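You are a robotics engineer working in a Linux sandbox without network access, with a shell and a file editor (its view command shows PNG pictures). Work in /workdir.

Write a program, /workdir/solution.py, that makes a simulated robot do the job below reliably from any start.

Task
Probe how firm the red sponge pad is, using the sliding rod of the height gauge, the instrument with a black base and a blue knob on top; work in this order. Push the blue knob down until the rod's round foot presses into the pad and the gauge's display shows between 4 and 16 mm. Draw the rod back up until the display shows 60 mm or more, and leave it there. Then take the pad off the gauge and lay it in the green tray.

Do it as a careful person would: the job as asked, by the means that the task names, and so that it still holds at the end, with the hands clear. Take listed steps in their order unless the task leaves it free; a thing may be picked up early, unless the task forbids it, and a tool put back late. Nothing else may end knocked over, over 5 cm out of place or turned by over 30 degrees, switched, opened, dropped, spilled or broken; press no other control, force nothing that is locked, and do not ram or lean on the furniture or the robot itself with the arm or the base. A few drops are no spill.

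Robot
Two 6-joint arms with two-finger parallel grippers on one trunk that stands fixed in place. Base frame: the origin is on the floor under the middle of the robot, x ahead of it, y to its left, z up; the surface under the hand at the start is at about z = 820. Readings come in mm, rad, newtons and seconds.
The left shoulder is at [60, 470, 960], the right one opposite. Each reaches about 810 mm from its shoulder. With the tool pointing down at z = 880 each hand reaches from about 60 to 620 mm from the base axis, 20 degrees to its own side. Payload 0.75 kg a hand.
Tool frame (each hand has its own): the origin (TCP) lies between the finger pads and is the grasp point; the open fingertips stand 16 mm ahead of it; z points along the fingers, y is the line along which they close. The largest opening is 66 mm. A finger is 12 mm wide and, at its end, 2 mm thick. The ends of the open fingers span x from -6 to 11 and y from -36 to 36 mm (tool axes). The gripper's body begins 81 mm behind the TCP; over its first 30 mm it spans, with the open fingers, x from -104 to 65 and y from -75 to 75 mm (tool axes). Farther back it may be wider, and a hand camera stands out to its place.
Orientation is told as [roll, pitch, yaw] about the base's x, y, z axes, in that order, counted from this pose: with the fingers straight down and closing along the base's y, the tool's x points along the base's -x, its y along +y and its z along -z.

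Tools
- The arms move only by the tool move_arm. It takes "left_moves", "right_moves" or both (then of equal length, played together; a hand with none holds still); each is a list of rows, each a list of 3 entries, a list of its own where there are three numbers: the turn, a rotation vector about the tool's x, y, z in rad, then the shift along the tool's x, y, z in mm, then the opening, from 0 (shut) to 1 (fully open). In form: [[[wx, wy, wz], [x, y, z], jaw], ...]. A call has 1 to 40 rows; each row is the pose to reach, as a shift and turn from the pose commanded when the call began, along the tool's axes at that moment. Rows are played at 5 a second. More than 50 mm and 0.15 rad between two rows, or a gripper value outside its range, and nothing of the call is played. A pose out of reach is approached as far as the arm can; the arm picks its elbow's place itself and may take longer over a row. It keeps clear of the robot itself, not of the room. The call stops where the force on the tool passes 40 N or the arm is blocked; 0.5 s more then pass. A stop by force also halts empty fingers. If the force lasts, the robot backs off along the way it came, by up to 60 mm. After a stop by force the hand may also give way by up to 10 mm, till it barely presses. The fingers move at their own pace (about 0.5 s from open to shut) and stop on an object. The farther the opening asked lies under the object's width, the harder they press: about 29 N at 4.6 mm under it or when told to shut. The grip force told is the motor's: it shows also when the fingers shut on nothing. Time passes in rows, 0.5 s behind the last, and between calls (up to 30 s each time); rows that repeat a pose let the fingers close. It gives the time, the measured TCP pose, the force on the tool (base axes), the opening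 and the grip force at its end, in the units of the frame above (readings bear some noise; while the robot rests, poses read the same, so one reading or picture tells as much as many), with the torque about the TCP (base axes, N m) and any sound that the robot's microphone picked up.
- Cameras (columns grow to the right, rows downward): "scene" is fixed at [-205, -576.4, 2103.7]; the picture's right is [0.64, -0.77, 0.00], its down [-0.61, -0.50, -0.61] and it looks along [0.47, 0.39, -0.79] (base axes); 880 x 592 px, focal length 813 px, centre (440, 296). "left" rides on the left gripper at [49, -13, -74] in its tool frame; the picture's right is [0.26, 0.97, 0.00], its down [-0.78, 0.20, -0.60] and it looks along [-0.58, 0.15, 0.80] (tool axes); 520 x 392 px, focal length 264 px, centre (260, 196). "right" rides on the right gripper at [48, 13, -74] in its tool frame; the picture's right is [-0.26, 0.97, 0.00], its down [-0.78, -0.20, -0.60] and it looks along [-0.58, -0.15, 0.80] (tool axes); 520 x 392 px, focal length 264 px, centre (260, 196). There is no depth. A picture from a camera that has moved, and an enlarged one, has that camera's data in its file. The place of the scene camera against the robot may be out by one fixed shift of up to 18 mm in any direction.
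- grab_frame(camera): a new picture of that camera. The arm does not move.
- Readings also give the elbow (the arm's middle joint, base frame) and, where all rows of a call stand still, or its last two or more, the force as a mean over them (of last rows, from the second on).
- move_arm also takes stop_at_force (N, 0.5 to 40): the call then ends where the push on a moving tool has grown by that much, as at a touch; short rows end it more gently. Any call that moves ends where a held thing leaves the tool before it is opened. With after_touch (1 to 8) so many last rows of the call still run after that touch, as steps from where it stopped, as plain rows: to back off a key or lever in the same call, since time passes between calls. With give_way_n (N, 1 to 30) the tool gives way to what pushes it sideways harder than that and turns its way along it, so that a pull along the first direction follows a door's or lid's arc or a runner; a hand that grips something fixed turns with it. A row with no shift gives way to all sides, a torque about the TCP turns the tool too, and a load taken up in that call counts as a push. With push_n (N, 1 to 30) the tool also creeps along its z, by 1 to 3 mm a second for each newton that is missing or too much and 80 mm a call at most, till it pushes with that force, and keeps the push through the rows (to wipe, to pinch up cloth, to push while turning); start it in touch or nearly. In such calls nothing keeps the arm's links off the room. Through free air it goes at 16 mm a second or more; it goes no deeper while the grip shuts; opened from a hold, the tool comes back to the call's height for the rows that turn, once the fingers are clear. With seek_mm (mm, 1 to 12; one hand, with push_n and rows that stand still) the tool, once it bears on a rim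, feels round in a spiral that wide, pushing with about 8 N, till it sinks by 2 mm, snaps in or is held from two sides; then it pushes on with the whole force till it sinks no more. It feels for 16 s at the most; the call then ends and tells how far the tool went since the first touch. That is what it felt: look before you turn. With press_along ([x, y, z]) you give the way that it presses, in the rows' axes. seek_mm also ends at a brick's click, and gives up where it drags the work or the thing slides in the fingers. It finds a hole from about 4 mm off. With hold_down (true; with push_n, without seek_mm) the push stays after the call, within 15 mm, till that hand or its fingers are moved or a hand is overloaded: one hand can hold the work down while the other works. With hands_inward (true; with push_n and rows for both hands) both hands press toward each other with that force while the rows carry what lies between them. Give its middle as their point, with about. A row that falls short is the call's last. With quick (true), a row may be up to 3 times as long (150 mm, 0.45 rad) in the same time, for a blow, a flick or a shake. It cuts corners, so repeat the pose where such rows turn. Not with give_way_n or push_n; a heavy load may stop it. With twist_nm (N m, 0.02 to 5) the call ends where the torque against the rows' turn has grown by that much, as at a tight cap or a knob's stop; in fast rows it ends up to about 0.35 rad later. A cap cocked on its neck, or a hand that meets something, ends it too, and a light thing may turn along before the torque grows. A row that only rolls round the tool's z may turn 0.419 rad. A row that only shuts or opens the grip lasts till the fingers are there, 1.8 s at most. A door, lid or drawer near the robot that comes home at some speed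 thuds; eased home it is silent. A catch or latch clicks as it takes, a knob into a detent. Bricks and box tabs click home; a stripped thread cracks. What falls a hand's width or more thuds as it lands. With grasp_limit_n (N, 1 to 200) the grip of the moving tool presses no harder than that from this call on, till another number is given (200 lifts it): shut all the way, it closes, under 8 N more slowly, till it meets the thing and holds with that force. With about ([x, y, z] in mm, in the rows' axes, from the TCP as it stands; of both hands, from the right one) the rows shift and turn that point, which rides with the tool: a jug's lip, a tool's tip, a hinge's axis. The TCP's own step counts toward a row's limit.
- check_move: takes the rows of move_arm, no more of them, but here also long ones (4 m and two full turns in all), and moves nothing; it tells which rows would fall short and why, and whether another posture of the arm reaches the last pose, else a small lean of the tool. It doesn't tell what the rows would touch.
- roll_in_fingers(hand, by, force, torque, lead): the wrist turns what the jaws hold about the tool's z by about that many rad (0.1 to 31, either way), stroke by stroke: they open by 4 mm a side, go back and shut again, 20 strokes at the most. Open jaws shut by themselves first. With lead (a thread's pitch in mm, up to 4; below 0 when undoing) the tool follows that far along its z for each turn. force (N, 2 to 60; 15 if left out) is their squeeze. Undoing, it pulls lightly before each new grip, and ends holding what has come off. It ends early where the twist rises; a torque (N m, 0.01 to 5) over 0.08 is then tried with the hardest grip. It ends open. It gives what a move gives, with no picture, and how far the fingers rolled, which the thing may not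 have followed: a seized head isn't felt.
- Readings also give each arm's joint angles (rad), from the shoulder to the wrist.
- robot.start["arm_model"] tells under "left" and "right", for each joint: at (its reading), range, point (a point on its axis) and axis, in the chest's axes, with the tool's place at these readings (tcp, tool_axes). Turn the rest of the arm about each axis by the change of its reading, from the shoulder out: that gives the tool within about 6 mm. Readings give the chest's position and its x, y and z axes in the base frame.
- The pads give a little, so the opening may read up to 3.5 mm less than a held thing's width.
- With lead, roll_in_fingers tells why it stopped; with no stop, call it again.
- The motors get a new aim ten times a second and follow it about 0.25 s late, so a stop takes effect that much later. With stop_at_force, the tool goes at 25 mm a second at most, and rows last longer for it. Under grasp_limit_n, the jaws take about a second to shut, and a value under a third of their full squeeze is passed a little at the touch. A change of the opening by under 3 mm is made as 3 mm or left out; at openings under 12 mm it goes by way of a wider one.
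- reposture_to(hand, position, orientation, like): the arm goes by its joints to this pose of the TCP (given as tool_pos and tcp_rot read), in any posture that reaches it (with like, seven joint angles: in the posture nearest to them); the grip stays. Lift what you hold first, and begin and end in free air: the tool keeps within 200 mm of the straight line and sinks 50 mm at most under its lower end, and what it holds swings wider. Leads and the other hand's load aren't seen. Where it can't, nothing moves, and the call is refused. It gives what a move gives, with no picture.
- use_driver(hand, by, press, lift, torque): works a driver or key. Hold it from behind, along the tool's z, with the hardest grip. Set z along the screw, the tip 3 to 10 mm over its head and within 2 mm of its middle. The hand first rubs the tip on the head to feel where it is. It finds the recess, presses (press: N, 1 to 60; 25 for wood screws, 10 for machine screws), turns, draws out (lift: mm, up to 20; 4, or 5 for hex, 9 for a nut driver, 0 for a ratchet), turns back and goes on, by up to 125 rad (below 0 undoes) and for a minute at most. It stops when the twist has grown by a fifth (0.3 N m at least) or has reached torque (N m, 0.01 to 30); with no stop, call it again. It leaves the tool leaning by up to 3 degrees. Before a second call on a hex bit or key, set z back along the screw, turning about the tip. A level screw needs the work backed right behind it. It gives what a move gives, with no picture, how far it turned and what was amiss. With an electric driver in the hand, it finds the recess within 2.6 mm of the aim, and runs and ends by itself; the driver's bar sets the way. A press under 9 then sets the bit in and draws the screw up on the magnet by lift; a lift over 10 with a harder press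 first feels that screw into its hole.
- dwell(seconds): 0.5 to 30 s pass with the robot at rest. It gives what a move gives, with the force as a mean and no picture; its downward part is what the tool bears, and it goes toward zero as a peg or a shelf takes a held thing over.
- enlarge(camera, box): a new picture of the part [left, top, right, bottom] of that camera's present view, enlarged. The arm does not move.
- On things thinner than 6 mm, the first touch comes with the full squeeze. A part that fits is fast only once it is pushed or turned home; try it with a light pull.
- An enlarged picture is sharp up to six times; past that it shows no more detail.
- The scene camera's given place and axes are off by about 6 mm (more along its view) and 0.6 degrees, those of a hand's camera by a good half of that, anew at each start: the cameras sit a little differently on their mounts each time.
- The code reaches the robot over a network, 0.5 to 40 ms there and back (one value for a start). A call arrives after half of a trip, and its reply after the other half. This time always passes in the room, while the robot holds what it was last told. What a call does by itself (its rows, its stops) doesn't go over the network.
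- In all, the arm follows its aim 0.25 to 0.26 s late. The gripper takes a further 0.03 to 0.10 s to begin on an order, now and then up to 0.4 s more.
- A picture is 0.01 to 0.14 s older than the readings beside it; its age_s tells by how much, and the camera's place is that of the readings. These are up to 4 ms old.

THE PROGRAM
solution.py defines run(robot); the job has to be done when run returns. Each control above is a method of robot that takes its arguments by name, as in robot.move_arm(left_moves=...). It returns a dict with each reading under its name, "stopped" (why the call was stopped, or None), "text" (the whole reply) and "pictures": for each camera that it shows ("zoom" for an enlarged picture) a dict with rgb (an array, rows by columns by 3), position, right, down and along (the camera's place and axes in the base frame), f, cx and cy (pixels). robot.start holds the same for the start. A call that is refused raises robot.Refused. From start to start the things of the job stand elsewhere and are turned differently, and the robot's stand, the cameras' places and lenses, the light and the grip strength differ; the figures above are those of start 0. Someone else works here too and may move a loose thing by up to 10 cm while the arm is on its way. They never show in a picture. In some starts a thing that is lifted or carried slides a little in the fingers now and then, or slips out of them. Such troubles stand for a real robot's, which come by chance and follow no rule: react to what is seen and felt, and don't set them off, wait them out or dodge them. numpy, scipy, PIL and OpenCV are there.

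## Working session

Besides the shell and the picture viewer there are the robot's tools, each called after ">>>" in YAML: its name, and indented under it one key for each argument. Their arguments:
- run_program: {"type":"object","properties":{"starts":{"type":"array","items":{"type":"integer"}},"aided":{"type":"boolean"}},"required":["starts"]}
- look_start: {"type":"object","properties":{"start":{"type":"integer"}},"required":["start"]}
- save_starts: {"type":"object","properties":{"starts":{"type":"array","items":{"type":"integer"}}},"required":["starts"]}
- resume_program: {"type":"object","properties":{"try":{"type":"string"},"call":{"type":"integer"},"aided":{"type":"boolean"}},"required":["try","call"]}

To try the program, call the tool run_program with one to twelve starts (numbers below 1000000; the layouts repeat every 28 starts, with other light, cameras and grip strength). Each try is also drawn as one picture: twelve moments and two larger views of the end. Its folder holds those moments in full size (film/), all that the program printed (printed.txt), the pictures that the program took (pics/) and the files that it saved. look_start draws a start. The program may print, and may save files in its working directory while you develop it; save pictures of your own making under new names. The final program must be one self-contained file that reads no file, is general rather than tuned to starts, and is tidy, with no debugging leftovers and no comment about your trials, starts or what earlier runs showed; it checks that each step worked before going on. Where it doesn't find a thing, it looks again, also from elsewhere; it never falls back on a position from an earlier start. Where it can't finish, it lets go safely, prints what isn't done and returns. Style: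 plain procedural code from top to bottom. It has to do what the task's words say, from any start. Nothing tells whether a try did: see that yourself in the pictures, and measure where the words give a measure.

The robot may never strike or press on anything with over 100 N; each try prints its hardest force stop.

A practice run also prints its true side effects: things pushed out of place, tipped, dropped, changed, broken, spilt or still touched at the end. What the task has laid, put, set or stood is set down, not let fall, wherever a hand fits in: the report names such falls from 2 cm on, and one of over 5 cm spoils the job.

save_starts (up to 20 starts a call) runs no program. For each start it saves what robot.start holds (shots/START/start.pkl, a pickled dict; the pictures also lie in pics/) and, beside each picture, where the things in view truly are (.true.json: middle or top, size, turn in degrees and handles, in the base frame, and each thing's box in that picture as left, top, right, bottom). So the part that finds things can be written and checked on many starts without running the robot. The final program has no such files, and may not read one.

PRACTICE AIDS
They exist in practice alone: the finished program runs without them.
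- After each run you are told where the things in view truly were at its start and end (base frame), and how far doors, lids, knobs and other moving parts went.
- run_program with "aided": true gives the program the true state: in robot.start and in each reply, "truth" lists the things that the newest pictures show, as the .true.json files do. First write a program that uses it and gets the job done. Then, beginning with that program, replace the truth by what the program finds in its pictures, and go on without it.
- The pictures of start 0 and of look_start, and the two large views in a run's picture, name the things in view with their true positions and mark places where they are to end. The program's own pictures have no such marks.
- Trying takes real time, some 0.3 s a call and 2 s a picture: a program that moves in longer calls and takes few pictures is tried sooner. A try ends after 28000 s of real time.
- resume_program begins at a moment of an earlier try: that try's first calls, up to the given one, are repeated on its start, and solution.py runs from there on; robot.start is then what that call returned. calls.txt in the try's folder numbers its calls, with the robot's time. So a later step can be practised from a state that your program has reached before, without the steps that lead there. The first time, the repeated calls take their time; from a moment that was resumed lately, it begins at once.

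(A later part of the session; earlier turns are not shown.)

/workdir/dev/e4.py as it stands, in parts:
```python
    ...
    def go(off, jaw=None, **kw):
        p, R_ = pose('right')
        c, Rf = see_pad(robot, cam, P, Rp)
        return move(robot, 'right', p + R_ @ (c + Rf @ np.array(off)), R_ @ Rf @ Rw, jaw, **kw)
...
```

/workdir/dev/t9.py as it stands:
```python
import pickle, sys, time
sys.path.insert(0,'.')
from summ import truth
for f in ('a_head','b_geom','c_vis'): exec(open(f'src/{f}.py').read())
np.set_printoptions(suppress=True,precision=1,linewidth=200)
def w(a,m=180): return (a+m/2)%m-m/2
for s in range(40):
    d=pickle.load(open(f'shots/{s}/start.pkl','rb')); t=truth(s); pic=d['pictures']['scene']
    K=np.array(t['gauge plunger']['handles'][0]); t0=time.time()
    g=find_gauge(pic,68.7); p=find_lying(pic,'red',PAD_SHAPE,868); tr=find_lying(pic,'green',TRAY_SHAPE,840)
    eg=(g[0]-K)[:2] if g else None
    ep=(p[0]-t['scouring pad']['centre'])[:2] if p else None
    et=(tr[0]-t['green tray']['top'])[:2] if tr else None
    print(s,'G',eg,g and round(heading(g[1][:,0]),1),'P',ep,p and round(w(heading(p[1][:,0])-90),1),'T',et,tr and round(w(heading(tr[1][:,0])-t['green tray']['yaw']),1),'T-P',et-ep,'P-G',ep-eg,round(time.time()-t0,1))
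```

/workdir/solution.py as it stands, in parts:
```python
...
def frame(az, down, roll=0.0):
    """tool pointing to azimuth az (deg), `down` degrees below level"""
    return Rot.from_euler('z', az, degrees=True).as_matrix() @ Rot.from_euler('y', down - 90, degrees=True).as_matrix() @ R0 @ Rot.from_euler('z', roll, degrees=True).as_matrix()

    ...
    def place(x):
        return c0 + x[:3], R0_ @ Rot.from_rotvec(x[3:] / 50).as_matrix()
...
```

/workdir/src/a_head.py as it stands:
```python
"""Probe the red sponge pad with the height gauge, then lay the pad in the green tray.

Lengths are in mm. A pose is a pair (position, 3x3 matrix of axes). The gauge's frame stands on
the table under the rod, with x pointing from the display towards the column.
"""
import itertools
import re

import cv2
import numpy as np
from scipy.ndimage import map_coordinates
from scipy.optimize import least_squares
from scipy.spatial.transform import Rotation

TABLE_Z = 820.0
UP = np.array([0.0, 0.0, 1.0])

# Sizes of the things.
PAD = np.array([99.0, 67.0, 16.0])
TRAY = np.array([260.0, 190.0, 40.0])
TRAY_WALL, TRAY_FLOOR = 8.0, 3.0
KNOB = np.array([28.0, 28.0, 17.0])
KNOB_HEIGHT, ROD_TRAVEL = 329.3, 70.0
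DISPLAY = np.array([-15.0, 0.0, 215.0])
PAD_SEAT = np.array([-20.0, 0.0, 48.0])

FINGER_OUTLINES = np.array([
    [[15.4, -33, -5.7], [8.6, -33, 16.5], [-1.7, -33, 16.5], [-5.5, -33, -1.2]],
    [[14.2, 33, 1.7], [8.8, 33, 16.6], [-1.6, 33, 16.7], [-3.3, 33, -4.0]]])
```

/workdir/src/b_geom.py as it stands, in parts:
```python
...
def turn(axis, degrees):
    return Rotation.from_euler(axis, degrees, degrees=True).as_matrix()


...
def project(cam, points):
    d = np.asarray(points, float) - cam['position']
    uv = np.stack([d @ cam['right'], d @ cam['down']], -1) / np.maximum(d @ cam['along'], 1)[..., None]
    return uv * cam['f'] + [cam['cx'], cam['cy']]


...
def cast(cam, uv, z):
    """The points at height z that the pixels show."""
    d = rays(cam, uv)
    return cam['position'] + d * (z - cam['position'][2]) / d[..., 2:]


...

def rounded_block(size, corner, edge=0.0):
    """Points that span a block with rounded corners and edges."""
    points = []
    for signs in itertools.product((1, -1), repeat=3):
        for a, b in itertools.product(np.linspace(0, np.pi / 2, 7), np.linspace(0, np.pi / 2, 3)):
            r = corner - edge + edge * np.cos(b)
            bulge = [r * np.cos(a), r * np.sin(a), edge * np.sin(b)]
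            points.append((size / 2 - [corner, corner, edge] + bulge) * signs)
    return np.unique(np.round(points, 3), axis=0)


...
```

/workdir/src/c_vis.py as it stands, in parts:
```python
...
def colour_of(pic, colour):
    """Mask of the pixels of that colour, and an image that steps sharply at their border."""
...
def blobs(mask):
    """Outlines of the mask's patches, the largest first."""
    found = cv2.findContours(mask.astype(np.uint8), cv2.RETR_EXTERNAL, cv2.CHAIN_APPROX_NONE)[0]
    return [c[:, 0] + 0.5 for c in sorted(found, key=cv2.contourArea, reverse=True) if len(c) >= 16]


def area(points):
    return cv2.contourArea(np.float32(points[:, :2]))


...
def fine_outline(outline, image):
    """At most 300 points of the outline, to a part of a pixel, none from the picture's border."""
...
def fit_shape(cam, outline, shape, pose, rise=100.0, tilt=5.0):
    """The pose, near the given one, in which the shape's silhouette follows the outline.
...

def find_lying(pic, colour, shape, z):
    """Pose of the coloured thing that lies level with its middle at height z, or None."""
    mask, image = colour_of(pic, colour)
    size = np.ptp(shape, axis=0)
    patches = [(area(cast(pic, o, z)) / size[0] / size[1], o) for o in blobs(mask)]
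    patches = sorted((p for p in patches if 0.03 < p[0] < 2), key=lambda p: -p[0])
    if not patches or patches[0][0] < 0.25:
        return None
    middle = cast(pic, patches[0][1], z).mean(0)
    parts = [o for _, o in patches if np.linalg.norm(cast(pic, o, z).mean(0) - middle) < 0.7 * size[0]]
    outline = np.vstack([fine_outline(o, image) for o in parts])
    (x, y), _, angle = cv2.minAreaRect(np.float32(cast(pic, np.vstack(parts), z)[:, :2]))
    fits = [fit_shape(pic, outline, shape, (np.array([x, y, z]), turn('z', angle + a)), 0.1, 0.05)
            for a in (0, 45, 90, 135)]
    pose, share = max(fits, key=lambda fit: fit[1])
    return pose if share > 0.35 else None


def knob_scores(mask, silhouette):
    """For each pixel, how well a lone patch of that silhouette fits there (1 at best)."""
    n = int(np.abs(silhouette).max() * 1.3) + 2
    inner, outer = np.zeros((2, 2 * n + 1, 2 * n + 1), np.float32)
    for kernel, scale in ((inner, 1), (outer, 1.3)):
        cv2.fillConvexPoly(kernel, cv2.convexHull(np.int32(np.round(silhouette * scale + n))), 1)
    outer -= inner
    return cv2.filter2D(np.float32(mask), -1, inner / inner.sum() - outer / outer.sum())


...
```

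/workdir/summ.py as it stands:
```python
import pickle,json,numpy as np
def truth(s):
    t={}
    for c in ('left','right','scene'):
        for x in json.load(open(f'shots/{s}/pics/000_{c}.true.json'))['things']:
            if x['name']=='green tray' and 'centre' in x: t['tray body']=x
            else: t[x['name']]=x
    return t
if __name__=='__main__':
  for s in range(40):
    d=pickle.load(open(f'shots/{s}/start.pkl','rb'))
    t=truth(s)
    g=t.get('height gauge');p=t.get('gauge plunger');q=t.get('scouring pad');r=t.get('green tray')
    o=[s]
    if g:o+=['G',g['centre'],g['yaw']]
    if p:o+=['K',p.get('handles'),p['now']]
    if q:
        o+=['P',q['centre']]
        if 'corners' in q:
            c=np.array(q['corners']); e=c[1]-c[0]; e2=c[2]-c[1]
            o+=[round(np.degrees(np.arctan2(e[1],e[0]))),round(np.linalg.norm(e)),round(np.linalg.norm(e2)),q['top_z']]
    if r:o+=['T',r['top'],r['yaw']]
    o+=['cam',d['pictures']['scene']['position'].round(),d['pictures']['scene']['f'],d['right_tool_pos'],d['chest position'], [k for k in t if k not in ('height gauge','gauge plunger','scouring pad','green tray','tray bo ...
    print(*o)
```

View /tmp/m.png

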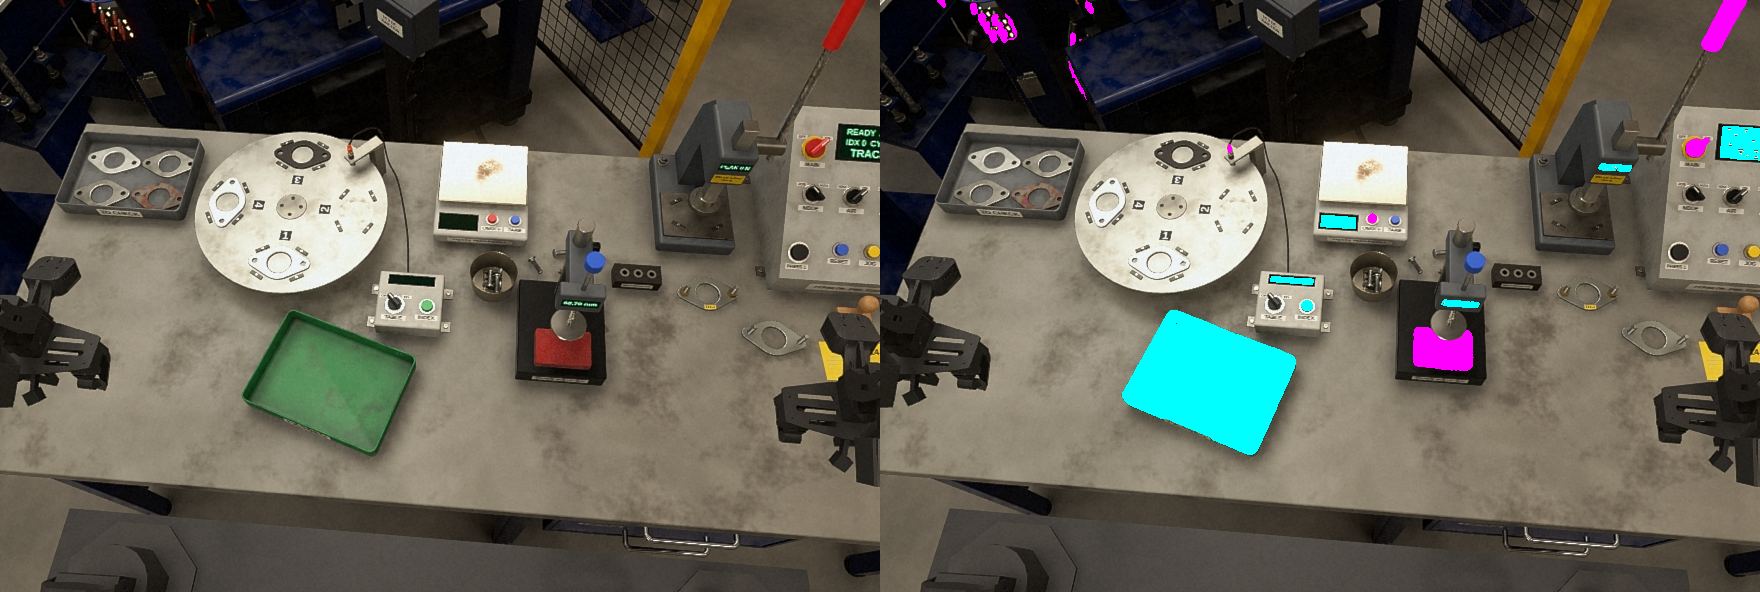

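```bash
cd /workdir; python3 - <<'EOF'
s=open('src/c_vis.py').read()
a=s.index('def find_lying'); b=s.index('def knob_scores')
s=s[:a]+'''def find_lying(pic, colour, shape, z):
    """Pose of the coloured thing within reach that lies level at height z, or None."""
    mask, image = colour_of(pic, colour)
    length, width = np.ptp(shape, axis=0)[:2]
    patches = []
    for outline in blobs(mask):
        points = cast(pic, outline, z)
        if 0.04 < area(points) / length / width < 2 and within_reach(points.mean(0)):
            patches.append((outline, points.mean(0), area(points) / length / width))
    best, best_share = None, 0.35
    for _, middle, cover in patches:
        if cover < 0.25:
            continue
        parts = [p[0] for p in patches if np.linalg.norm(p[1] - middle) < 0.7 * length]
        outline = np.vstack([fine_outline(part, image) for part in parts])
        (x, y), _, angle = cv2.minAreaRect(np.float32(cast(pic, np.vstack(parts), z)[:, :2]))
        for yaw in angle + np.arange(0, 180, 45):
            pose, share = fit_shape(pic, outline, shape, (np.array([x, y, z]), turn('z', yaw)), 0.1, 0.05)
            if share > best_share:
                best, best_share = pose, share
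    return best


'''+s[b:]
open('src/c_vis.py','w').write(s)
s=open('src/b_geom.py').read()
s=s.replace('''def rounded_block''','''def within_reach(point):
    return min(np.linalg.norm(point - shoulder) for shoulder in SHOULDERS.values()) < 830


def rounded_block''')
open('src/b_geom.py','w').write(s)
s=open('src/a_head.py').read()
s=s.replace('''FINGER_OUTLINES''','''SHOULDERS = {'right': np.array([60.0, -470.0, 960.0]), 'left': np.array([60.0, 470.0, 960.0])}
FINGER_OUTLINES''')
open('src/a_head.py','w').write(s)
EOF
python3 dev/t9.py
```

```text
0 G [-9.9 -4. ] -0.2 P [-11.   -1.3] -1.3 T [-9.8  2.4] 1.1 T-P [1.2 3.7] P-G [-1.1  2.6] 0.5
1 G [-2.2  5.2] -0.3 P [-1.3  2.5] 0.5 T [-3.9  3.9] 0.5 T-P [-2.6  1.5] P-G [ 0.9 -2.7] 0.2
2 G [4.3 8.9] -0.6 P [4.4 6.9] -0.1 T [3.5 9.7] 0.1 T-P [-0.9  2.8] P-G [ 0.1 -2. ] 0.3
3 G [ 9.9 -3.9] -0.7 P [12.5 -3.7] -0.4 T [14.8 -0.3] -0.4 T-P [2.4 3.3] P-G [2.6 0.2] 0.4
4 G [16.2 -3.9] 0.5 P [15.4 -7.6] 0.9 T [10.8 -4.7] 0.2 T-P [-4.5  2.9] P-G [-0.8 -3.7] 0.3
5 G [  0.4 -14.6] -0.4 P [  1.1 -14.7] 0.0 T [-0.9 -9.8] -0.2 T-P [-1.9  4.9] P-G [ 0.7 -0.1] 0.4
6 G [-1.4  5.4] -1.8 P [1.1 4.7] -0.1 T [2.2 6.6] 0.1 T-P [1.1 1.9] P-G [ 2.4 -0.7] 0.3
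7 G [ -3.9 -10.3] -0.2 P [ -4.1 -13.7] 0.6 T [ -5.2 -11.4] -0.1 T-P [-1.1  2.3] P-G [-0.2 -3.4] 0.4
8 G [19.5 -2.8] -0.5 P [18.9 -4.3] 0.1 T [16.6 -0.8] -0.2 T-P [-2.3  3.5] P-G [-0.6 -1.4] 0.2
9 G [ 10.  -11.3] -0.4 P [  9.7 -12.8] -0.1 T [ 9.4 -9.1] 0.0 T-P [-0.3  3.8] P-G [-0.3 -1.5] 0.2
10 G [-5.8 -7.9] -0.6 P [-8.3 -8.8] -0.3 T [-7.5 -3.1] 0.2 T-P [0.8 5.7] P-G [-2.5 -0.9] 0.4
11 G [ 20.1 -11.5] -0.6 P [ 22.6 -11.6] 0.2 T [19.5 -8.3] -0.2 T-P [-3.1  3.3] P-G [ 2.5 -0.2] 0.4
12 G [-2.5 -3.5] -0.5 P [-3.  0.] -0.3 T [-3.5  4.3] 0.0 T-P [-0.4  4.3] P-G [-0.5  3.5] 0.4
13 G [ 6.  -2.7] 0.4 P [ 1.4 -4.1] 0.4 T [-4.8 -1.3] 0.2 T-P [-6.2  2.9] P-G [-4.6 -1.4] 0.4
14 G [-3.1 -2.2] -0.3 P [-4.2 -3.6] -0.2 T [-6.3  2.6] -0.3 T-P [-2.1  6.3] P-G [-1.  -1.5] 0.3
15 G [-4.7 -5.4] -0.2 P [-4.8 -7.3] -0.3 T [-5.  -4.6] -0.4 T-P [-0.2  2.7] P-G [-0.1 -1.9] 0.4
16 G [-2.9  8.5] -1.1 P [0.4 9.3] 0.4 T [ 2.  11.4] -0.1 T-P [1.6 2. ] P-G [3.3 0.8] 0.5
17 G [20.5 -0.3] -0.3 P [22.  -0.5] -0.9 T [22.7  6.4] -1.0 T-P [0.7 6.9] P-G [ 1.6 -0.2] 0.4
18 G [-14.7 -10.5] 0.2 P [-16.4 -13.9] -0.0 T [-17.1 -12. ] -0.6 T-P [-0.7  1.9] P-G [-1.7 -3.4] 0.3
19 G [10.4 -4.4] -0.2 P [10.1 -6.1] -0.4 T [ 9.7 -2.3] -0.5 T-P [-0.4  3.9] P-G [-0.3 -1.7] 0.3
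20 G [-10.6  -5.9] -0.2 P [-10.6  -7.1] 0.1 T [-13.2  -4.9] -0.4 T-P [-2.6  2.3] P-G [ 0.1 -1.3] 0.3
21 G [ 8.2 -5.6] -1.9 P [ 8.5 -3.9] -1.4 T [7.2 1.6] -0.3 T-P [-1.3  5.5] P-G [0.2 1.7] 0.8
22 G [3.1 1.7] -1.5 P [-2.9 -2.3] -0.5 T [-5.4  4.1] -0.0 T-P [-2.5  6.4] P-G [-6. -4.] 0.7
23 G [-10.7  22.9] -1.5 P [-10.  26.] -0.5 T [-7.2 28.8] -0.5 T-P [2.8 2.8] P-G [0.6 3. ] 0.3
24 G [-11.1 -19.9] -0.6 P [-11.1 -24.6] -0.2 T [-10.5 -23.3] -0.2 T-P [0.6 1.4] P-G [ 0.  -4.7] 0.3
25 G [ 8.8 -1.4] 0.1 P [10.4 -3. ] 0.5 T [6.5 1.4] 0.4 T-P [-3.9  4.4] P-G [ 1.6 -1.6] 0.3
26 G [-3.4  1.7] 0.0 P [-1.  1.] 0.2 T [-0.7  0.1] -0.1 T-P [ 0.3 -0.9] P-G [ 2.4 -0.7] 0.3
27 G [ 6.9 -4.3] -0.5 P [ 6.4 -6.8] -0.3 T [ 5.3 -2.1] -0.3 T-P [-1.   4.7] P-G [-0.5 -2.5] 0.3
28 G [8.8 2.3] -1.8 P [7.  3.4] -0.6 T [12.9  8.1] -0.2 T-P [5.9 4.7] P-G [-1.8  1. ] 1.2
29 G [-3.5 -4.1] -0.3 P [-1.7 -9.2] 0.5 T [-3.5 -8.8] 0.4 T-P [-1.7  0.4] P-G [ 1.8 -5.1] 0.3
30 G [23.2 -0.9] -0.6 P [28.6 -0.7] 0.3 T [26.  3.] 0.4 T-P [-2.6  3.7] P-G [5.4 0.2] 0.4
31 G [  7.3 -11.2] 0.3 P [  8.4 -11.2] -0.6 T [ 5.1 -4.6] -0.1 T-P [-3.3  6.5] P-G [1.1 0. ] 0.3
32 G [-2.7  3.9] -0.4 P [-2.2  5.5] -0.2 T [-2.4 10.7] -0.6 T-P [-0.2  5.2] P-G [0.5 1.6] 0.3
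33 G [11.9  3.5] -1.0 P [9.7 7. ] -0.8 T [10.5 16.1] -0.4 T-P [0.9 9.1] P-G [-2.3  3.5] 0.3
34 G [ 0.8 -6.7] -0.7 P [ 2.7 -6.2] -0.6 T [ 5.1 -1.1] 0.1 T-P [2.3 5.1] P-G [1.9 0.5] 0.3
35 G [ 4.6 -2.1] -0.4 P [ 4.7 -3.5] -0.1 T [ 3.1 -0.2] -0.2 T-P [-1.6  3.3] P-G [ 0.1 -1.4] 0.3
36 G [ 0.  18.4] 0.1 P [ 0.7 20.1] 0.8 T [-0.4 20.6] -0.2 T-P [-1.1  0.5] P-G [0.6 1.6] 0.3
37 G [-2.3  2.7] -0.5 P [-3.4  1.8] -0.1 T [-2.9  5.6] -0.0 T-P [0.5 3.8] P-G [-1.1 -0.9] 0.3
38 G [6.6 4.8] 0.2 P [7.7 4.4] 0.4 T [4.6 6.6] 1.1 T-P [-3.1  2.2] P-G [ 1.1 -0.4] 0.4
39 G [5.4 7.9] 0.4 P [5.5 5.3] 0.5 T [1.6 6. ] 0.2 T-P [-3.9  0.7] P-G [ 0.  -2.6] 0.3
```

```bash
cd /workdir; cat > /tmp/t.py <<'EOF'
import pickle, sys, time
for f in ('a_head','b_geom','c_vis'): exec(open(f'src/{f}.py').read())
L=pickle.load(open('runs/008_start19/log.pkl','rb'))
g=(np.array([583,-160,820.]),np.eye(3))
tiles=[]
for tag,r in L:
    if tag=='disp':
        pic=r['pictures']['zoom']
        a,b=np.meshgrid(np.arange(70,-70,-.25),np.arange(50,-50,-.25))
        P=g[0]+(DISPLAY+np.stack([0*a,a,b],-1))@g[1].T
        uv=np.float32(project(pic,P)-.5)
        im=cv2.remap(pic['rgb'],uv[...,0],uv[...,1],cv2.INTER_CUBIC)
        tiles.append(im); print([70-t['now'] for t in r['truth'] if t['name']=='gauge plunger'])
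while len(tiles)%4: tiles.append(0*im)
M=np.vstack([np.hstack(tiles[i:i+4]) for i in range(0,len(tiles),4)])
cv2.imwrite('/tmp/m.png',cv2.resize(M[...,::-1],None,fx=.8,fy=.8))
EOF
python3 /tmp/t.py
```

```text
[68.6]
[49.7]
[31.200000000000003]
[27.1]
[23.200000000000003]
[19.0]
[15.700000000000003]
[15.299999999999997]
[14.5]
[13.799999999999997]
[15.899999999999999]
[36.4]
[64.1]
```

View /tmp/m.png

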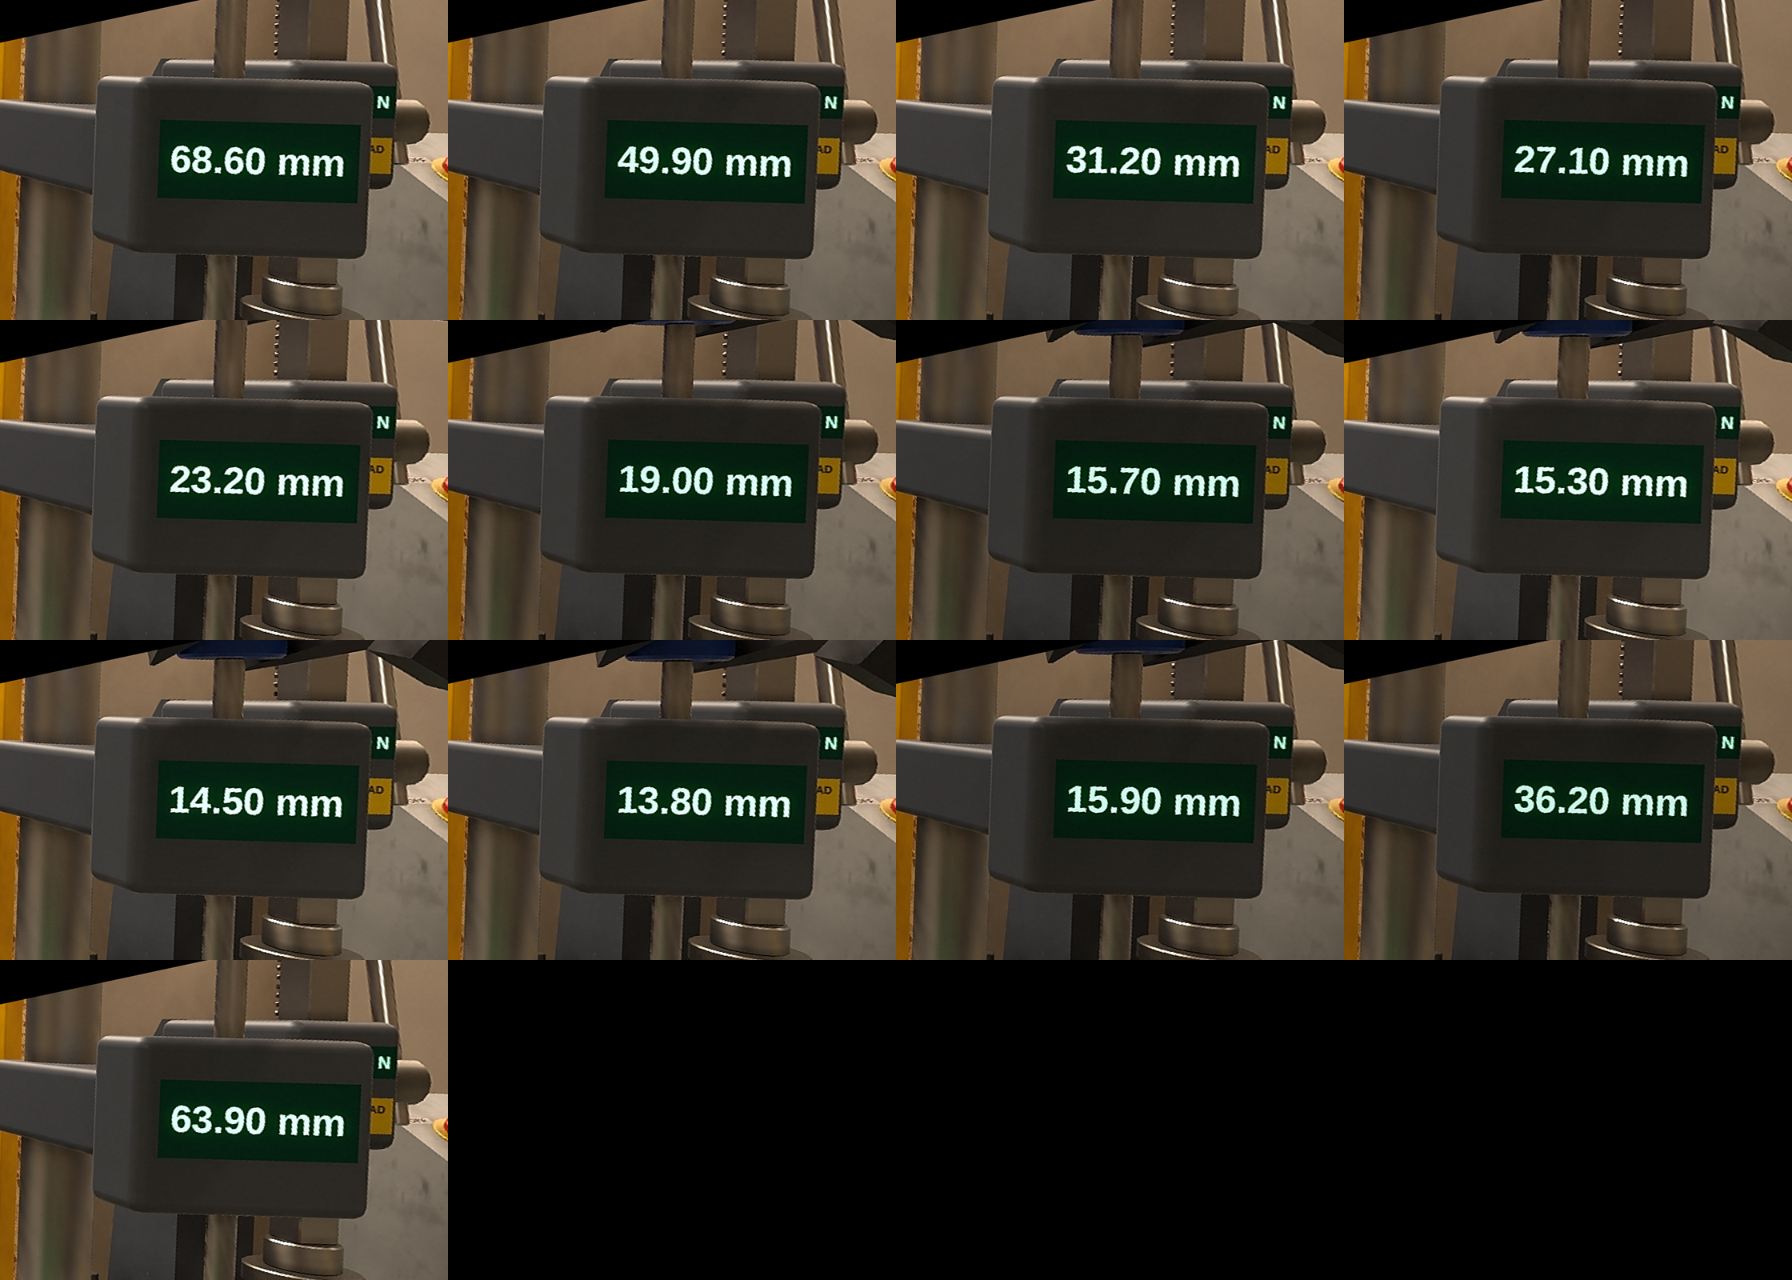

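```bash
cd /workdir; cat > src/d_ocr.py <<'EOF'

def glyphs_in(ink, level):
    """The characters of a level line of text, each cut out tightly, from left to right."""
    marked = ink > level
    ends = np.flatnonzero(np.diff(np.r_[0, marked.any(0), 0])).reshape(-1, 2)
    cuts = []
    for left, right in ends:
        rows = np.flatnonzero(marked[:, left:right].any(1))
        cuts.append(ink[rows[0]:rows[-1] + 1, left:right])
    return cuts


def character(glyph, line_height):
    """The digit, point or m that the glyph is, or a question mark."""
    if len(glyph) < 0.4 * line_height:
        return '.'
    if glyph.shape[1] > len(glyph) and len(glyph) < 0.9 * line_height:
        return 'm'
    small = cv2.resize(glyph, DIGITS.shape[:0:-1], interpolation=cv2.INTER_AREA)
    likeness = [np.corrcoef(small.ravel(), digit.ravel())[0, 1] for digit in DIGITS]
    return str(np.argmax(likeness)) if max(likeness) > 0.75 else '?'


def display_lines(pic, gauge):
    """Brightness in each green window near the gauge's display, as if seen from straight ahead."""
    side, up = np.meshgrid(np.arange(90, -90, -0.25), np.arange(70, -70, -0.25))
    uv = project(pic, gauge[0] + (DISPLAY + np.stack([0 * side, side, up], -1)) @ gauge[1].T)
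    front = cv2.remap(pic['rgb'], np.float32(uv - 0.5), None, cv2.INTER_LINEAR)
    bright = cv2.GaussianBlur(np.float32(front).mean(2), (0, 0), 0.6)
    for window in blobs(colour_of({'rgb': front}, 'green')[0])[:3]:
        middle, size, angle = cv2.minAreaRect(np.float32(window))
        if max(size) > 160 and min(size) > 30:
            level = cv2.getRotationMatrix2D(middle, (angle + 45) % 90 - 45, 1)
            line = cv2.getRectSubPix(cv2.warpAffine(bright, level, bright.shape[::-1]),
                                     (int(max(size) * 0.96), int(max(size) * 0.25)), middle)
            dark, light = np.percentile(line, [20, 97])
            yield (line - dark) / (light - dark + 1e-6)


def display_value(pic, gauge):
    """The number that the gauge's display shows in the picture, or None."""
    votes = []
    for ink in display_lines(pic, gauge):
        for level in (0.45, 0.55, 0.65, 0.75):
            glyphs = glyphs_in(ink, level)
            text = ''.join(character(glyph, max(map(len, glyphs))) for glyph in glyphs)
            votes += re.findall(r'^(\d\d?\.\d\d)mm?$', text)
    return float(max(votes, key=votes.count)) if votes else None

EOF
cat > dev/mkdig.py <<'EOF'
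import pickle
for f in ('a_head','b_geom','c_vis','d_ocr'): exec(open(f'src/{f}.py').read())
L=pickle.load(open('runs/008_start19/log.pkl','rb'))
g=(np.array([583,-160,820.]),np.eye(3))
labels='68.60 49.90 31.20 27.10 23.20 19.00 15.70 15.30 14.50 13.80 15.90 36.20 63.90'.split()
pics=[r['pictures']['zoom'] for t,r in L if t=='disp']
T={}
for pic,lab in zip(pics,labels):
    ink=next(display_lines(pic,g))
    for lv in (0.55,0.65):
        gl=glyphs_in(ink,lv)
        if len(gl)!=7: print(lab,len(gl)); continue
        for ch,x in zip(lab,gl):
            if ch!='.': T.setdefault(ch,[]).append(cv2.resize(x,(8,12),interpolation=cv2.INTER_AREA))
rows=['']*12
for d in '0123456789':
    m=np.clip(np.round(np.mean(T[d],0)*3.1-.1),0,3).astype(int)
    for r in range(12): rows[r]+=''.join('.-+#'[v] for v in m[r])+' '
art='\n'.join('    '+r.rstrip() for r in rows)
print(art)
open('src/a_digits.py','w').write('''# The display's digits 0 to 9, in four shades.
DIGIT_ROWS = """
'''+art+'''"""
DIGITS = np.reshape(['.-+#'.index(shade) for shade in ''.join(DIGIT_ROWS.split())], (12, 10, 8)).swapaxes(0, 1)
''')
exec(open('src/a_digits.py').read())
rng=np.random.default_rng(0)
for blur,noise,gain,dyaw in ((0,0,1,0),(1,4,.7,6),(1.4,6,1.2,-6),(1.8,6,.5,3),(2.2,8,1,0)):
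    out=[]
    for pic,lab in zip(pics,labels):
        im=np.float32(pic['rgb'])
        if blur: im=cv2.GaussianBlur(im,(0,0),blur)
        im=np.uint8(np.clip(im*gain+rng.normal(0,noise+1e-9,im.shape),0,255))
        v=display_value({**pic,'rgb':im},(g[0]+[10,-10,10],turn('z',dyaw)))
        out.append('ok' if v==float(lab) else f'{lab}->{v}')
    print(blur,noise,gain,dyaw,out)
EOF
python3 dev/mkdig.py
```

```text
    .-+##+-. .-+##-.. .-+##+-. .-+##+-. ....+#+. -######- ..++#+-. +######+ .-+##++. .-+##+-.
    -+#####- -+###-.. -######- -######- ...+##+. +##++++- .+#####- +######+ -##++##- -######-
    -#+--+#+ +++##-.. +#+--+#+ +#+--+#+ ..-###+. +#+..... -##--++- .-.--+#+ +#+..+#+ +#+--+#+
    +#+..-#+ -.-##-.. ---..-#+ ---..+#+ ..+#+#+. +#+..... +#+..... ....-#+- +#+..+#+ ##-..+#+
    ##-..-## ..-##-.. .....+#+ ...--+#- .-#+-#+. +#++#+-. +#++++-. ....+#-. -##--+#- ##-..+##
    ##-..-## ..-##-.. ....+##- ..-###+. .++.-#+. +######- #######- ...-#+.. .+####+. +#+--###
    ##-..-## ..-##-.. ..-+##-. ..-+##+- -#-.-#+. +++--+#+ ##+--+#+ ...##-.. -+#++##- -#######
    ##-..-#+ ..-##-.. .-+#+-.. ....-+#+ ##--+#+- .....-## ##-..-## ..-#+... +#+..+#+ .-++--#+
    +#-..+#+ ..-##-.. .+#+-... -+-..-## ######## --...-## +#+..-## ..+#+... ##-..-## .....+#+
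    +#+--+#- ..-##-.. +##----- +#+..+## ---++#+- +#+--+#+ +#+--+#+ .-##-... +#+..+#+ -+-.-##-
    -#####+. +++###++ #######+ +######+ ....-#+. +######- -######- .-##-... +##++##+ +#####+.
    .-+##+-. ++##+##+ ++##+#++ .++##++. ....-#+. .++#++-. .-+##+-. .-#+.... .-+##+-. .+###+-.
0 0 1 0 ['ok', 'ok', 'ok', 'ok', 'ok', 'ok', 'ok', 'ok', 'ok', 'ok', 'ok', 'ok', 'ok']
1 4 0.7 6 ['ok', 'ok', 'ok', 'ok', 'ok', 'ok', 'ok', 'ok', 'ok', 'ok', 'ok', 'ok', 'ok']
1.4 6 1.2 -6 ['ok', 'ok', 'ok', 'ok', 'ok', 'ok', 'ok', 'ok', 'ok', 'ok', 'ok', 'ok', 'ok']
1.8 6 0.5 3 ['68.60->None', '49.90->None', 'ok', 'ok', 'ok', '19.00->None', 'ok', 'ok', '14.50->None', 'ok', '15.90->None', 'ok', '63.90->None']
2.2 8 1 0 ['68.60->None', '49.90->None', 'ok', 'ok', 'ok', '19.00->None', 'ok', '15.30->None', '14.50->None', '13.80->None', '15.90->None', '36.20->None', '63.90->None']
```

```bash
cd /workdir; cat > src/a_head.py <<'EOF'
"""Probe the red sponge pad with the height gauge, then lay the pad in the green tray.

Lengths are in mm and angles in degrees. A pose is a pair (position, 3x3 matrix of axes).
The scene camera tells roughly where things are; the hands' own cameras guide the last stretch.
"""
import itertools
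import re
from types import SimpleNamespace

import cv2
import numpy as np
from scipy.ndimage import map_coordinates
from scipy.optimize import least_squares
from scipy.spatial.transform import Rotation

TABLE_Z = 820.0
UP = np.array([0.0, 0.0, 1.0])

# The pad and the tray, each about its own middle. A box is its lowest and its highest corner.
PAD = np.array([99.0, 67.0, 16.0])
TRAY = np.array([260.0, 190.0, 40.0])
TRAY_INSIDE, TRAY_FLOOR = np.array([122.0, 87.0]), 3.0
TRAY_BOXES = np.array([
    [[122, -95, -20], [130, 95, 20]], [[-130, -95, -20], [-122, 95, 20]],
    [[-130, 87, -20], [130, 95, 20]], [[-130, -95, -20], [130, -87, 20]]])

# The gauge, from the table under its rod, with x from the display to the column.
KNOB = np.array([28.0, 28.0, 17.0])
KNOB_AT_ZERO, ROD_TRAVEL = 259.3, 70.0
DISPLAY = np.array([-15.0, 0.0, 215.0])
PAD_SEAT = np.array([-20.0, 0.0, 48.0])
GAUGE_BOXES = np.array([
    [[-68, -80, 0], [122, 80, 40]], [[-30, -30, 100], [30, 30, 120]], [[-15, -36, 188], [15, 36, 242]],
    [[-14, -14, 120], [14, 14, 340]], [[15, -25, 40], [115, 25, 280]]])

# The robot. The fingers' outlines and the balls that fill half an open hand are in tool axes.
SHOULDERS = {'right': np.array([60.0, -470.0, 960.0]), 'left': np.array([60.0, 470.0, 960.0])}
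WRIST, WRIST_REACH = np.array([0.0, 0.0, -200.0]), 590.0
FINGERTIP = np.array([3.5, 0.0, 16.5])
FINGER_OUTLINES = np.array([
    [[15.4, -33, -5.7], [8.6, -33, 16.5], [-1.7, -33, 16.5], [-5.5, -33, -1.2]],
    [[14.2, 33, 1.7], [8.8, 33, 16.6], [-1.6, 33, 16.7], [-3.3, 33, -4.0]]])
HAND_BALLS = np.array([
    [3.5, 33, 12, 5], [4, 35, -4, 9], [5, 38, -25, 12], [5, 42, -52, 16], [0, 55, -96, 22],
    [0, 15, -100, 35], [47, 13, -84, 20], [-55, 0, -106, 26], [-92, 10, -97, 14], [0, 0, -170, 45]])

# The pad is as wide as the open jaws, so it is pinched across a corner.
PINCH_DEPTH, PINCH_HEIGHT, PINCH_JAW = 27.0, -2.0, 0.5
CARRY_Z = TABLE_Z + TRAY[2] + PAD[2] / 2 + 28

EOF
cat >> src/a_digits.py <<'EOF'


class Trouble(Exception):
    """A step did not work out."""

EOF
cat > src/b_geom.py <<'EOF'

# ---------------------------------------------------------------- geometry

def unit(v):
    return np.asarray(v, float) / np.linalg.norm(v)


def turn(axis, degrees):
    return Rotation.from_euler(axis, degrees, degrees=True).as_matrix()


def heading(v):
    return np.degrees(np.arctan2(v[1], v[0]))


def pointing(azimuth, dip):
    """Axes of a tool that points to the azimuth, dip degrees below level, camera underneath."""
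    return turn('z', azimuth) @ turn('y', dip + 90)


def placed(pose, points):
    """Points given in the pose's own frame, in the base frame."""
    return pose[0] + np.asarray(points, float) @ pose[1].T


def local(pose, points):
    """Points given in the base frame, in the pose's own frame."""
    return (points - pose[0]) @ pose[1]


def project(cam, points):
    d = np.asarray(points, float) - cam['position']
    uv = np.stack([d @ cam['right'], d @ cam['down']], -1) / np.maximum(d @ cam['along'], 1)[..., None]
    return uv * cam['f'] + [cam['cx'], cam['cy']]


def rays(cam, uv):
    xy = (np.asarray(uv, float) - [cam['cx'], cam['cy']]) / cam['f']
    return cam['along'] + xy @ np.array([cam['right'], cam['down']])


def cast(cam, uv, z):
    """The points at height z that the pixels show."""
    d = rays(cam, uv)
    return cam['position'] + d * (z - cam['position'][2]) / d[..., 2:]


def within_reach(point):
    return min(np.linalg.norm(point - shoulder) for shoulder in SHOULDERS.values()) < 830


def rounded_block(size, corner, edge=0.0):
    """Points that span a block with rounded corners and edges."""
    points = []
    for signs in itertools.product((1, -1), repeat=3):
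        for a, b in itertools.product(np.linspace(0, np.pi / 2, 7), np.linspace(0, np.pi / 2, 3)):
            r = corner - edge + edge * np.cos(b)
            bulge = [r * np.cos(a), r * np.sin(a), edge * np.sin(b)]
            points.append((size / 2 - [corner, corner, edge] + bulge) * signs)
    return np.unique(np.round(points, 3), axis=0)


PAD_SHAPE = rounded_block(PAD, 6, 1.5)
TRAY_SHAPE = rounded_block(TRAY, 14)
KNOB_SHAPE = rounded_block(KNOB, KNOB[0] / 2)

EOF
cat > src/c_vis.py <<'EOF'

# ---------------------------------------------------------------- finding things in a picture

def sample(image, uv):
    return map_coordinates(image, [uv[..., 1] - 0.5, uv[..., 0] - 0.5], order=1, mode='nearest')


def colour_of(rgb, colour):
    """Mask of the pixels of that colour, and an image that steps sharply at their border."""
    r, g, b = cv2.GaussianBlur(np.float32(rgb), (0, 0), 0.8).transpose(2, 0, 1)
    if colour == 'red':
        return r - np.maximum(g, b) - np.abs(g - b) > 0.15 * (r + 25), r - 0.6 * (g + b)
    if colour == 'green':
        return g - np.maximum(r, b) > 0.15 * (g + 25), g - np.maximum(r, b)
    return b - np.maximum(r, g) > 0.2 * (b + 25), b - r


def blobs(mask):
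    """Outlines of the mask's patches, the largest first."""
    found = cv2.findContours(np.uint8(mask), cv2.RETR_EXTERNAL, cv2.CHAIN_APPROX_NONE)[0]
    return [c[:, 0] + 0.5 for c in sorted(found, key=cv2.contourArea, reverse=True) if len(c) >= 16]


def area(outline):
    return cv2.contourArea(np.float32(outline[:, :2]))


def silhouette(uv):
    return uv[cv2.convexHull(np.float32(uv), returnPoints=False)[:, 0]]


def filled(shape, uv):
    return cv2.fillConvexPoly(np.zeros(shape, np.float32), np.int32(np.round(silhouette(uv))), 1)


def steepest(image, points, normals, steps):
    """The points moved along their normals to where the image rises, and by how much it does."""
    profile = sample(image, points[:, None] + steps[None, :, None] * normals[:, None])
    weight = np.clip(np.gradient(profile, axis=1), 0, None) ** 2
    offset = weight @ steps / (weight.sum(1) + 1e-9)
    return points + normals * offset[:, None], profile[:, -1] - profile[:, 0]


def fine_outline(outlines, image):
    """Some hundred points of the outlines, to a part of a pixel, none from the picture's border."""
    points = []
    for outline in outlines:
        along = np.roll(outline, -4, 0) - np.roll(outline, 4, 0)
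        normals = along[:, ::-1] * [-1, 1] / (np.linalg.norm(along, axis=1)[:, None] + 1e-9)
        normals *= np.sign(((outline - outline.mean(0)) * normals).sum())
        inside = np.all((outline > 2) & (outline < np.array(image.shape[::-1]) - 2), axis=1)
        points.append(steepest(-image, outline, normals, np.arange(-4, 2.6, 0.25))[0][inside])
    points = np.vstack(points)
    return points[::len(points) // 300 + 1]


def outside_by(uv, outline):
    """How far each point of the outline lies outside the silhouette of uv."""
    hull = silhouette(uv)
    sides = np.roll(hull, -1, 0) - hull
    normals = sides[:, ::-1] * [1, -1] / (np.linalg.norm(sides, axis=1)[:, None] + 1e-9)
    return (outline @ normals.T - (hull * normals).sum(1)).max(1)


def fit_shape(cam, outline, shape, pose, rise=100.0, tilt=5.0):
    """The pose, near the given one, in which the shape's silhouette follows the outline.

    rise and tilt say how far it may leave the given height and slope. Returns that pose
    and the share of the outline that it explains.
    """
    def changed(x):
        return pose[0] + x[:3], pose[1] @ Rotation.from_rotvec(x[3:], degrees=True).as_matrix()

    def gaps(x):
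        return outside_by(project(cam, placed(changed(x), shape)), outline)

    def misfit(x, scale):
        gap = gaps(x)
        softened = scale * np.sign(gap) * np.sqrt(np.log1p((gap / scale) ** 2))
        return np.r_[softened * np.where(gap > 0, 1.4, 1), x[2] / rise, x[3:5] / tilt, x[5] / 200]

    x = np.zeros(6)
    if len(outline) < 10:
        return pose, 0.0
    for scale in (5, 1):
        x = least_squares(misfit, x, args=(scale,), max_nfev=60).x
    gap = gaps(x)
    return changed(x), np.mean(np.abs(gap) < 1.5) - np.mean(gap > 3)


def find_lying(pic, colour, shape, z):
    """Pose of the coloured thing within reach that lies about level at height z, or None."""
    mask, image = colour_of(pic['rgb'], colour)
    length, width = np.ptp(shape, axis=0)[:2]
    patches = []
    for outline in blobs(mask):
        points = cast(pic, outline, z)
        cover = area(points) / length / width
        if 0.04 < cover < 2 and within_reach(points.mean(0)):
            patches.append((outline, points.mean(0), cover))
    best, best_share = None, 0.35
    for middle in [middle for _, middle, cover in patches if cover > 0.25]:
        parts = [outline for outline, at, _ in patches if np.linalg.norm(at - middle) < 0.7 * length]
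        (x, y), _, angle = cv2.minAreaRect(np.float32(cast(pic, np.vstack(parts), z)[:, :2]))
        for yaw in angle + np.arange(0, 180, 45):
            guess = np.array([x, y, z]), turn('z', yaw)
            pose, share = fit_shape(pic, fine_outline(parts, image), shape, guess, pic['rise'], 0.05)
            if share > best_share:
                best, best_share = (np.r_[pose[0][:2], z], pose[1]), share
    return best


def match_knob(pic, mask, knob, within):
    """The best match for the knob's silhouette near where that point shows: its score and place."""
    middle = project(pic, knob)
    rim = project(pic, knob + KNOB_SHAPE) - middle
    n = int(np.abs(rim).max() * 1.3) + 2
    inner = filled((2 * n + 1, 2 * n + 1), rim + n)
    outer = filled(inner.shape, 1.3 * rim + n) - inner
    scores = cv2.filter2D(np.float32(mask), -1, inner / inner.sum() - outer / outer.sum())
    depth = (knob - pic['position']) @ pic['along']
    v, u = np.indices(scores.shape) + 0.5
    scores[np.hypot(u - middle[0], v - middle[1]) > within * pic['f'] / depth] = -1
    k = np.argmax(scores)
    return scores.flat[k], pic['position'] + depth * rays(pic, [u.flat[k], v.flat[k]])


def find_gauge(pic, reading):
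    """Pose of the gauge, known by a blue knob with a line of lit text under it, or None."""
    z = TABLE_Z + KNOB_AT_ZERO + reading
    mask = colour_of(pic['rgb'], 'blue')[0]
    lit = colour_of(pic['rgb'], 'green')[0] & (pic['rgb'][..., 1] > 70)
    lit = cast(pic, np.argwhere(lit)[:, ::-1] + 0.5, TABLE_Z + DISPLAY[2])[:, :2]
    best, best_score = None, 0.45
    for outline in blobs(mask):
        points = cast(pic, outline, z)
        if not (0.5 < area(points) / KNOB[0] ** 2 < 3 and within_reach(points.mean(0))):
            continue
        score, knob = match_knob(pic, mask, points.mean(0), KNOB[0] / 2)
        text = lit[np.linalg.norm(lit - knob[:2], axis=1) < 55]
        if score > best_score and len(text) > 12:
            spread, directions = np.linalg.eigh(np.cov(text.T))
            if 10 ** 2 < spread[1] < 22 ** 2 and spread[0] < spread[1] / 2:
                back = directions[:, 0] * np.sign(directions[:, 0] @ (knob - pic['position'])[:2])
                best, best_score = (np.r_[knob[:2], TABLE_Z], turn('z', heading(back))), score
    return best


def refine_knob(pic, knob):
    """Where a hand's picture shows the knob that is expected near that point, or None."""
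    mask, image = colour_of(pic['rgb'], 'blue')
    guesses = [pic['position'] + (knob - pic['position']) * k for k in (0.8, 0.9, 1, 1.1, 1.25)]
    score, knob = max((match_knob(pic, mask, guess, 50) for guess in guesses), key=lambda m: m[0])
    outlines = blobs(mask * filled(mask.shape, project(pic, knob + 1.3 * KNOB_SHAPE)))
    if score < 0.4 or not outlines:
        return None
    pose, share = fit_shape(pic, fine_outline(outlines[:1], image), KNOB_SHAPE, (knob, np.eye(3)))
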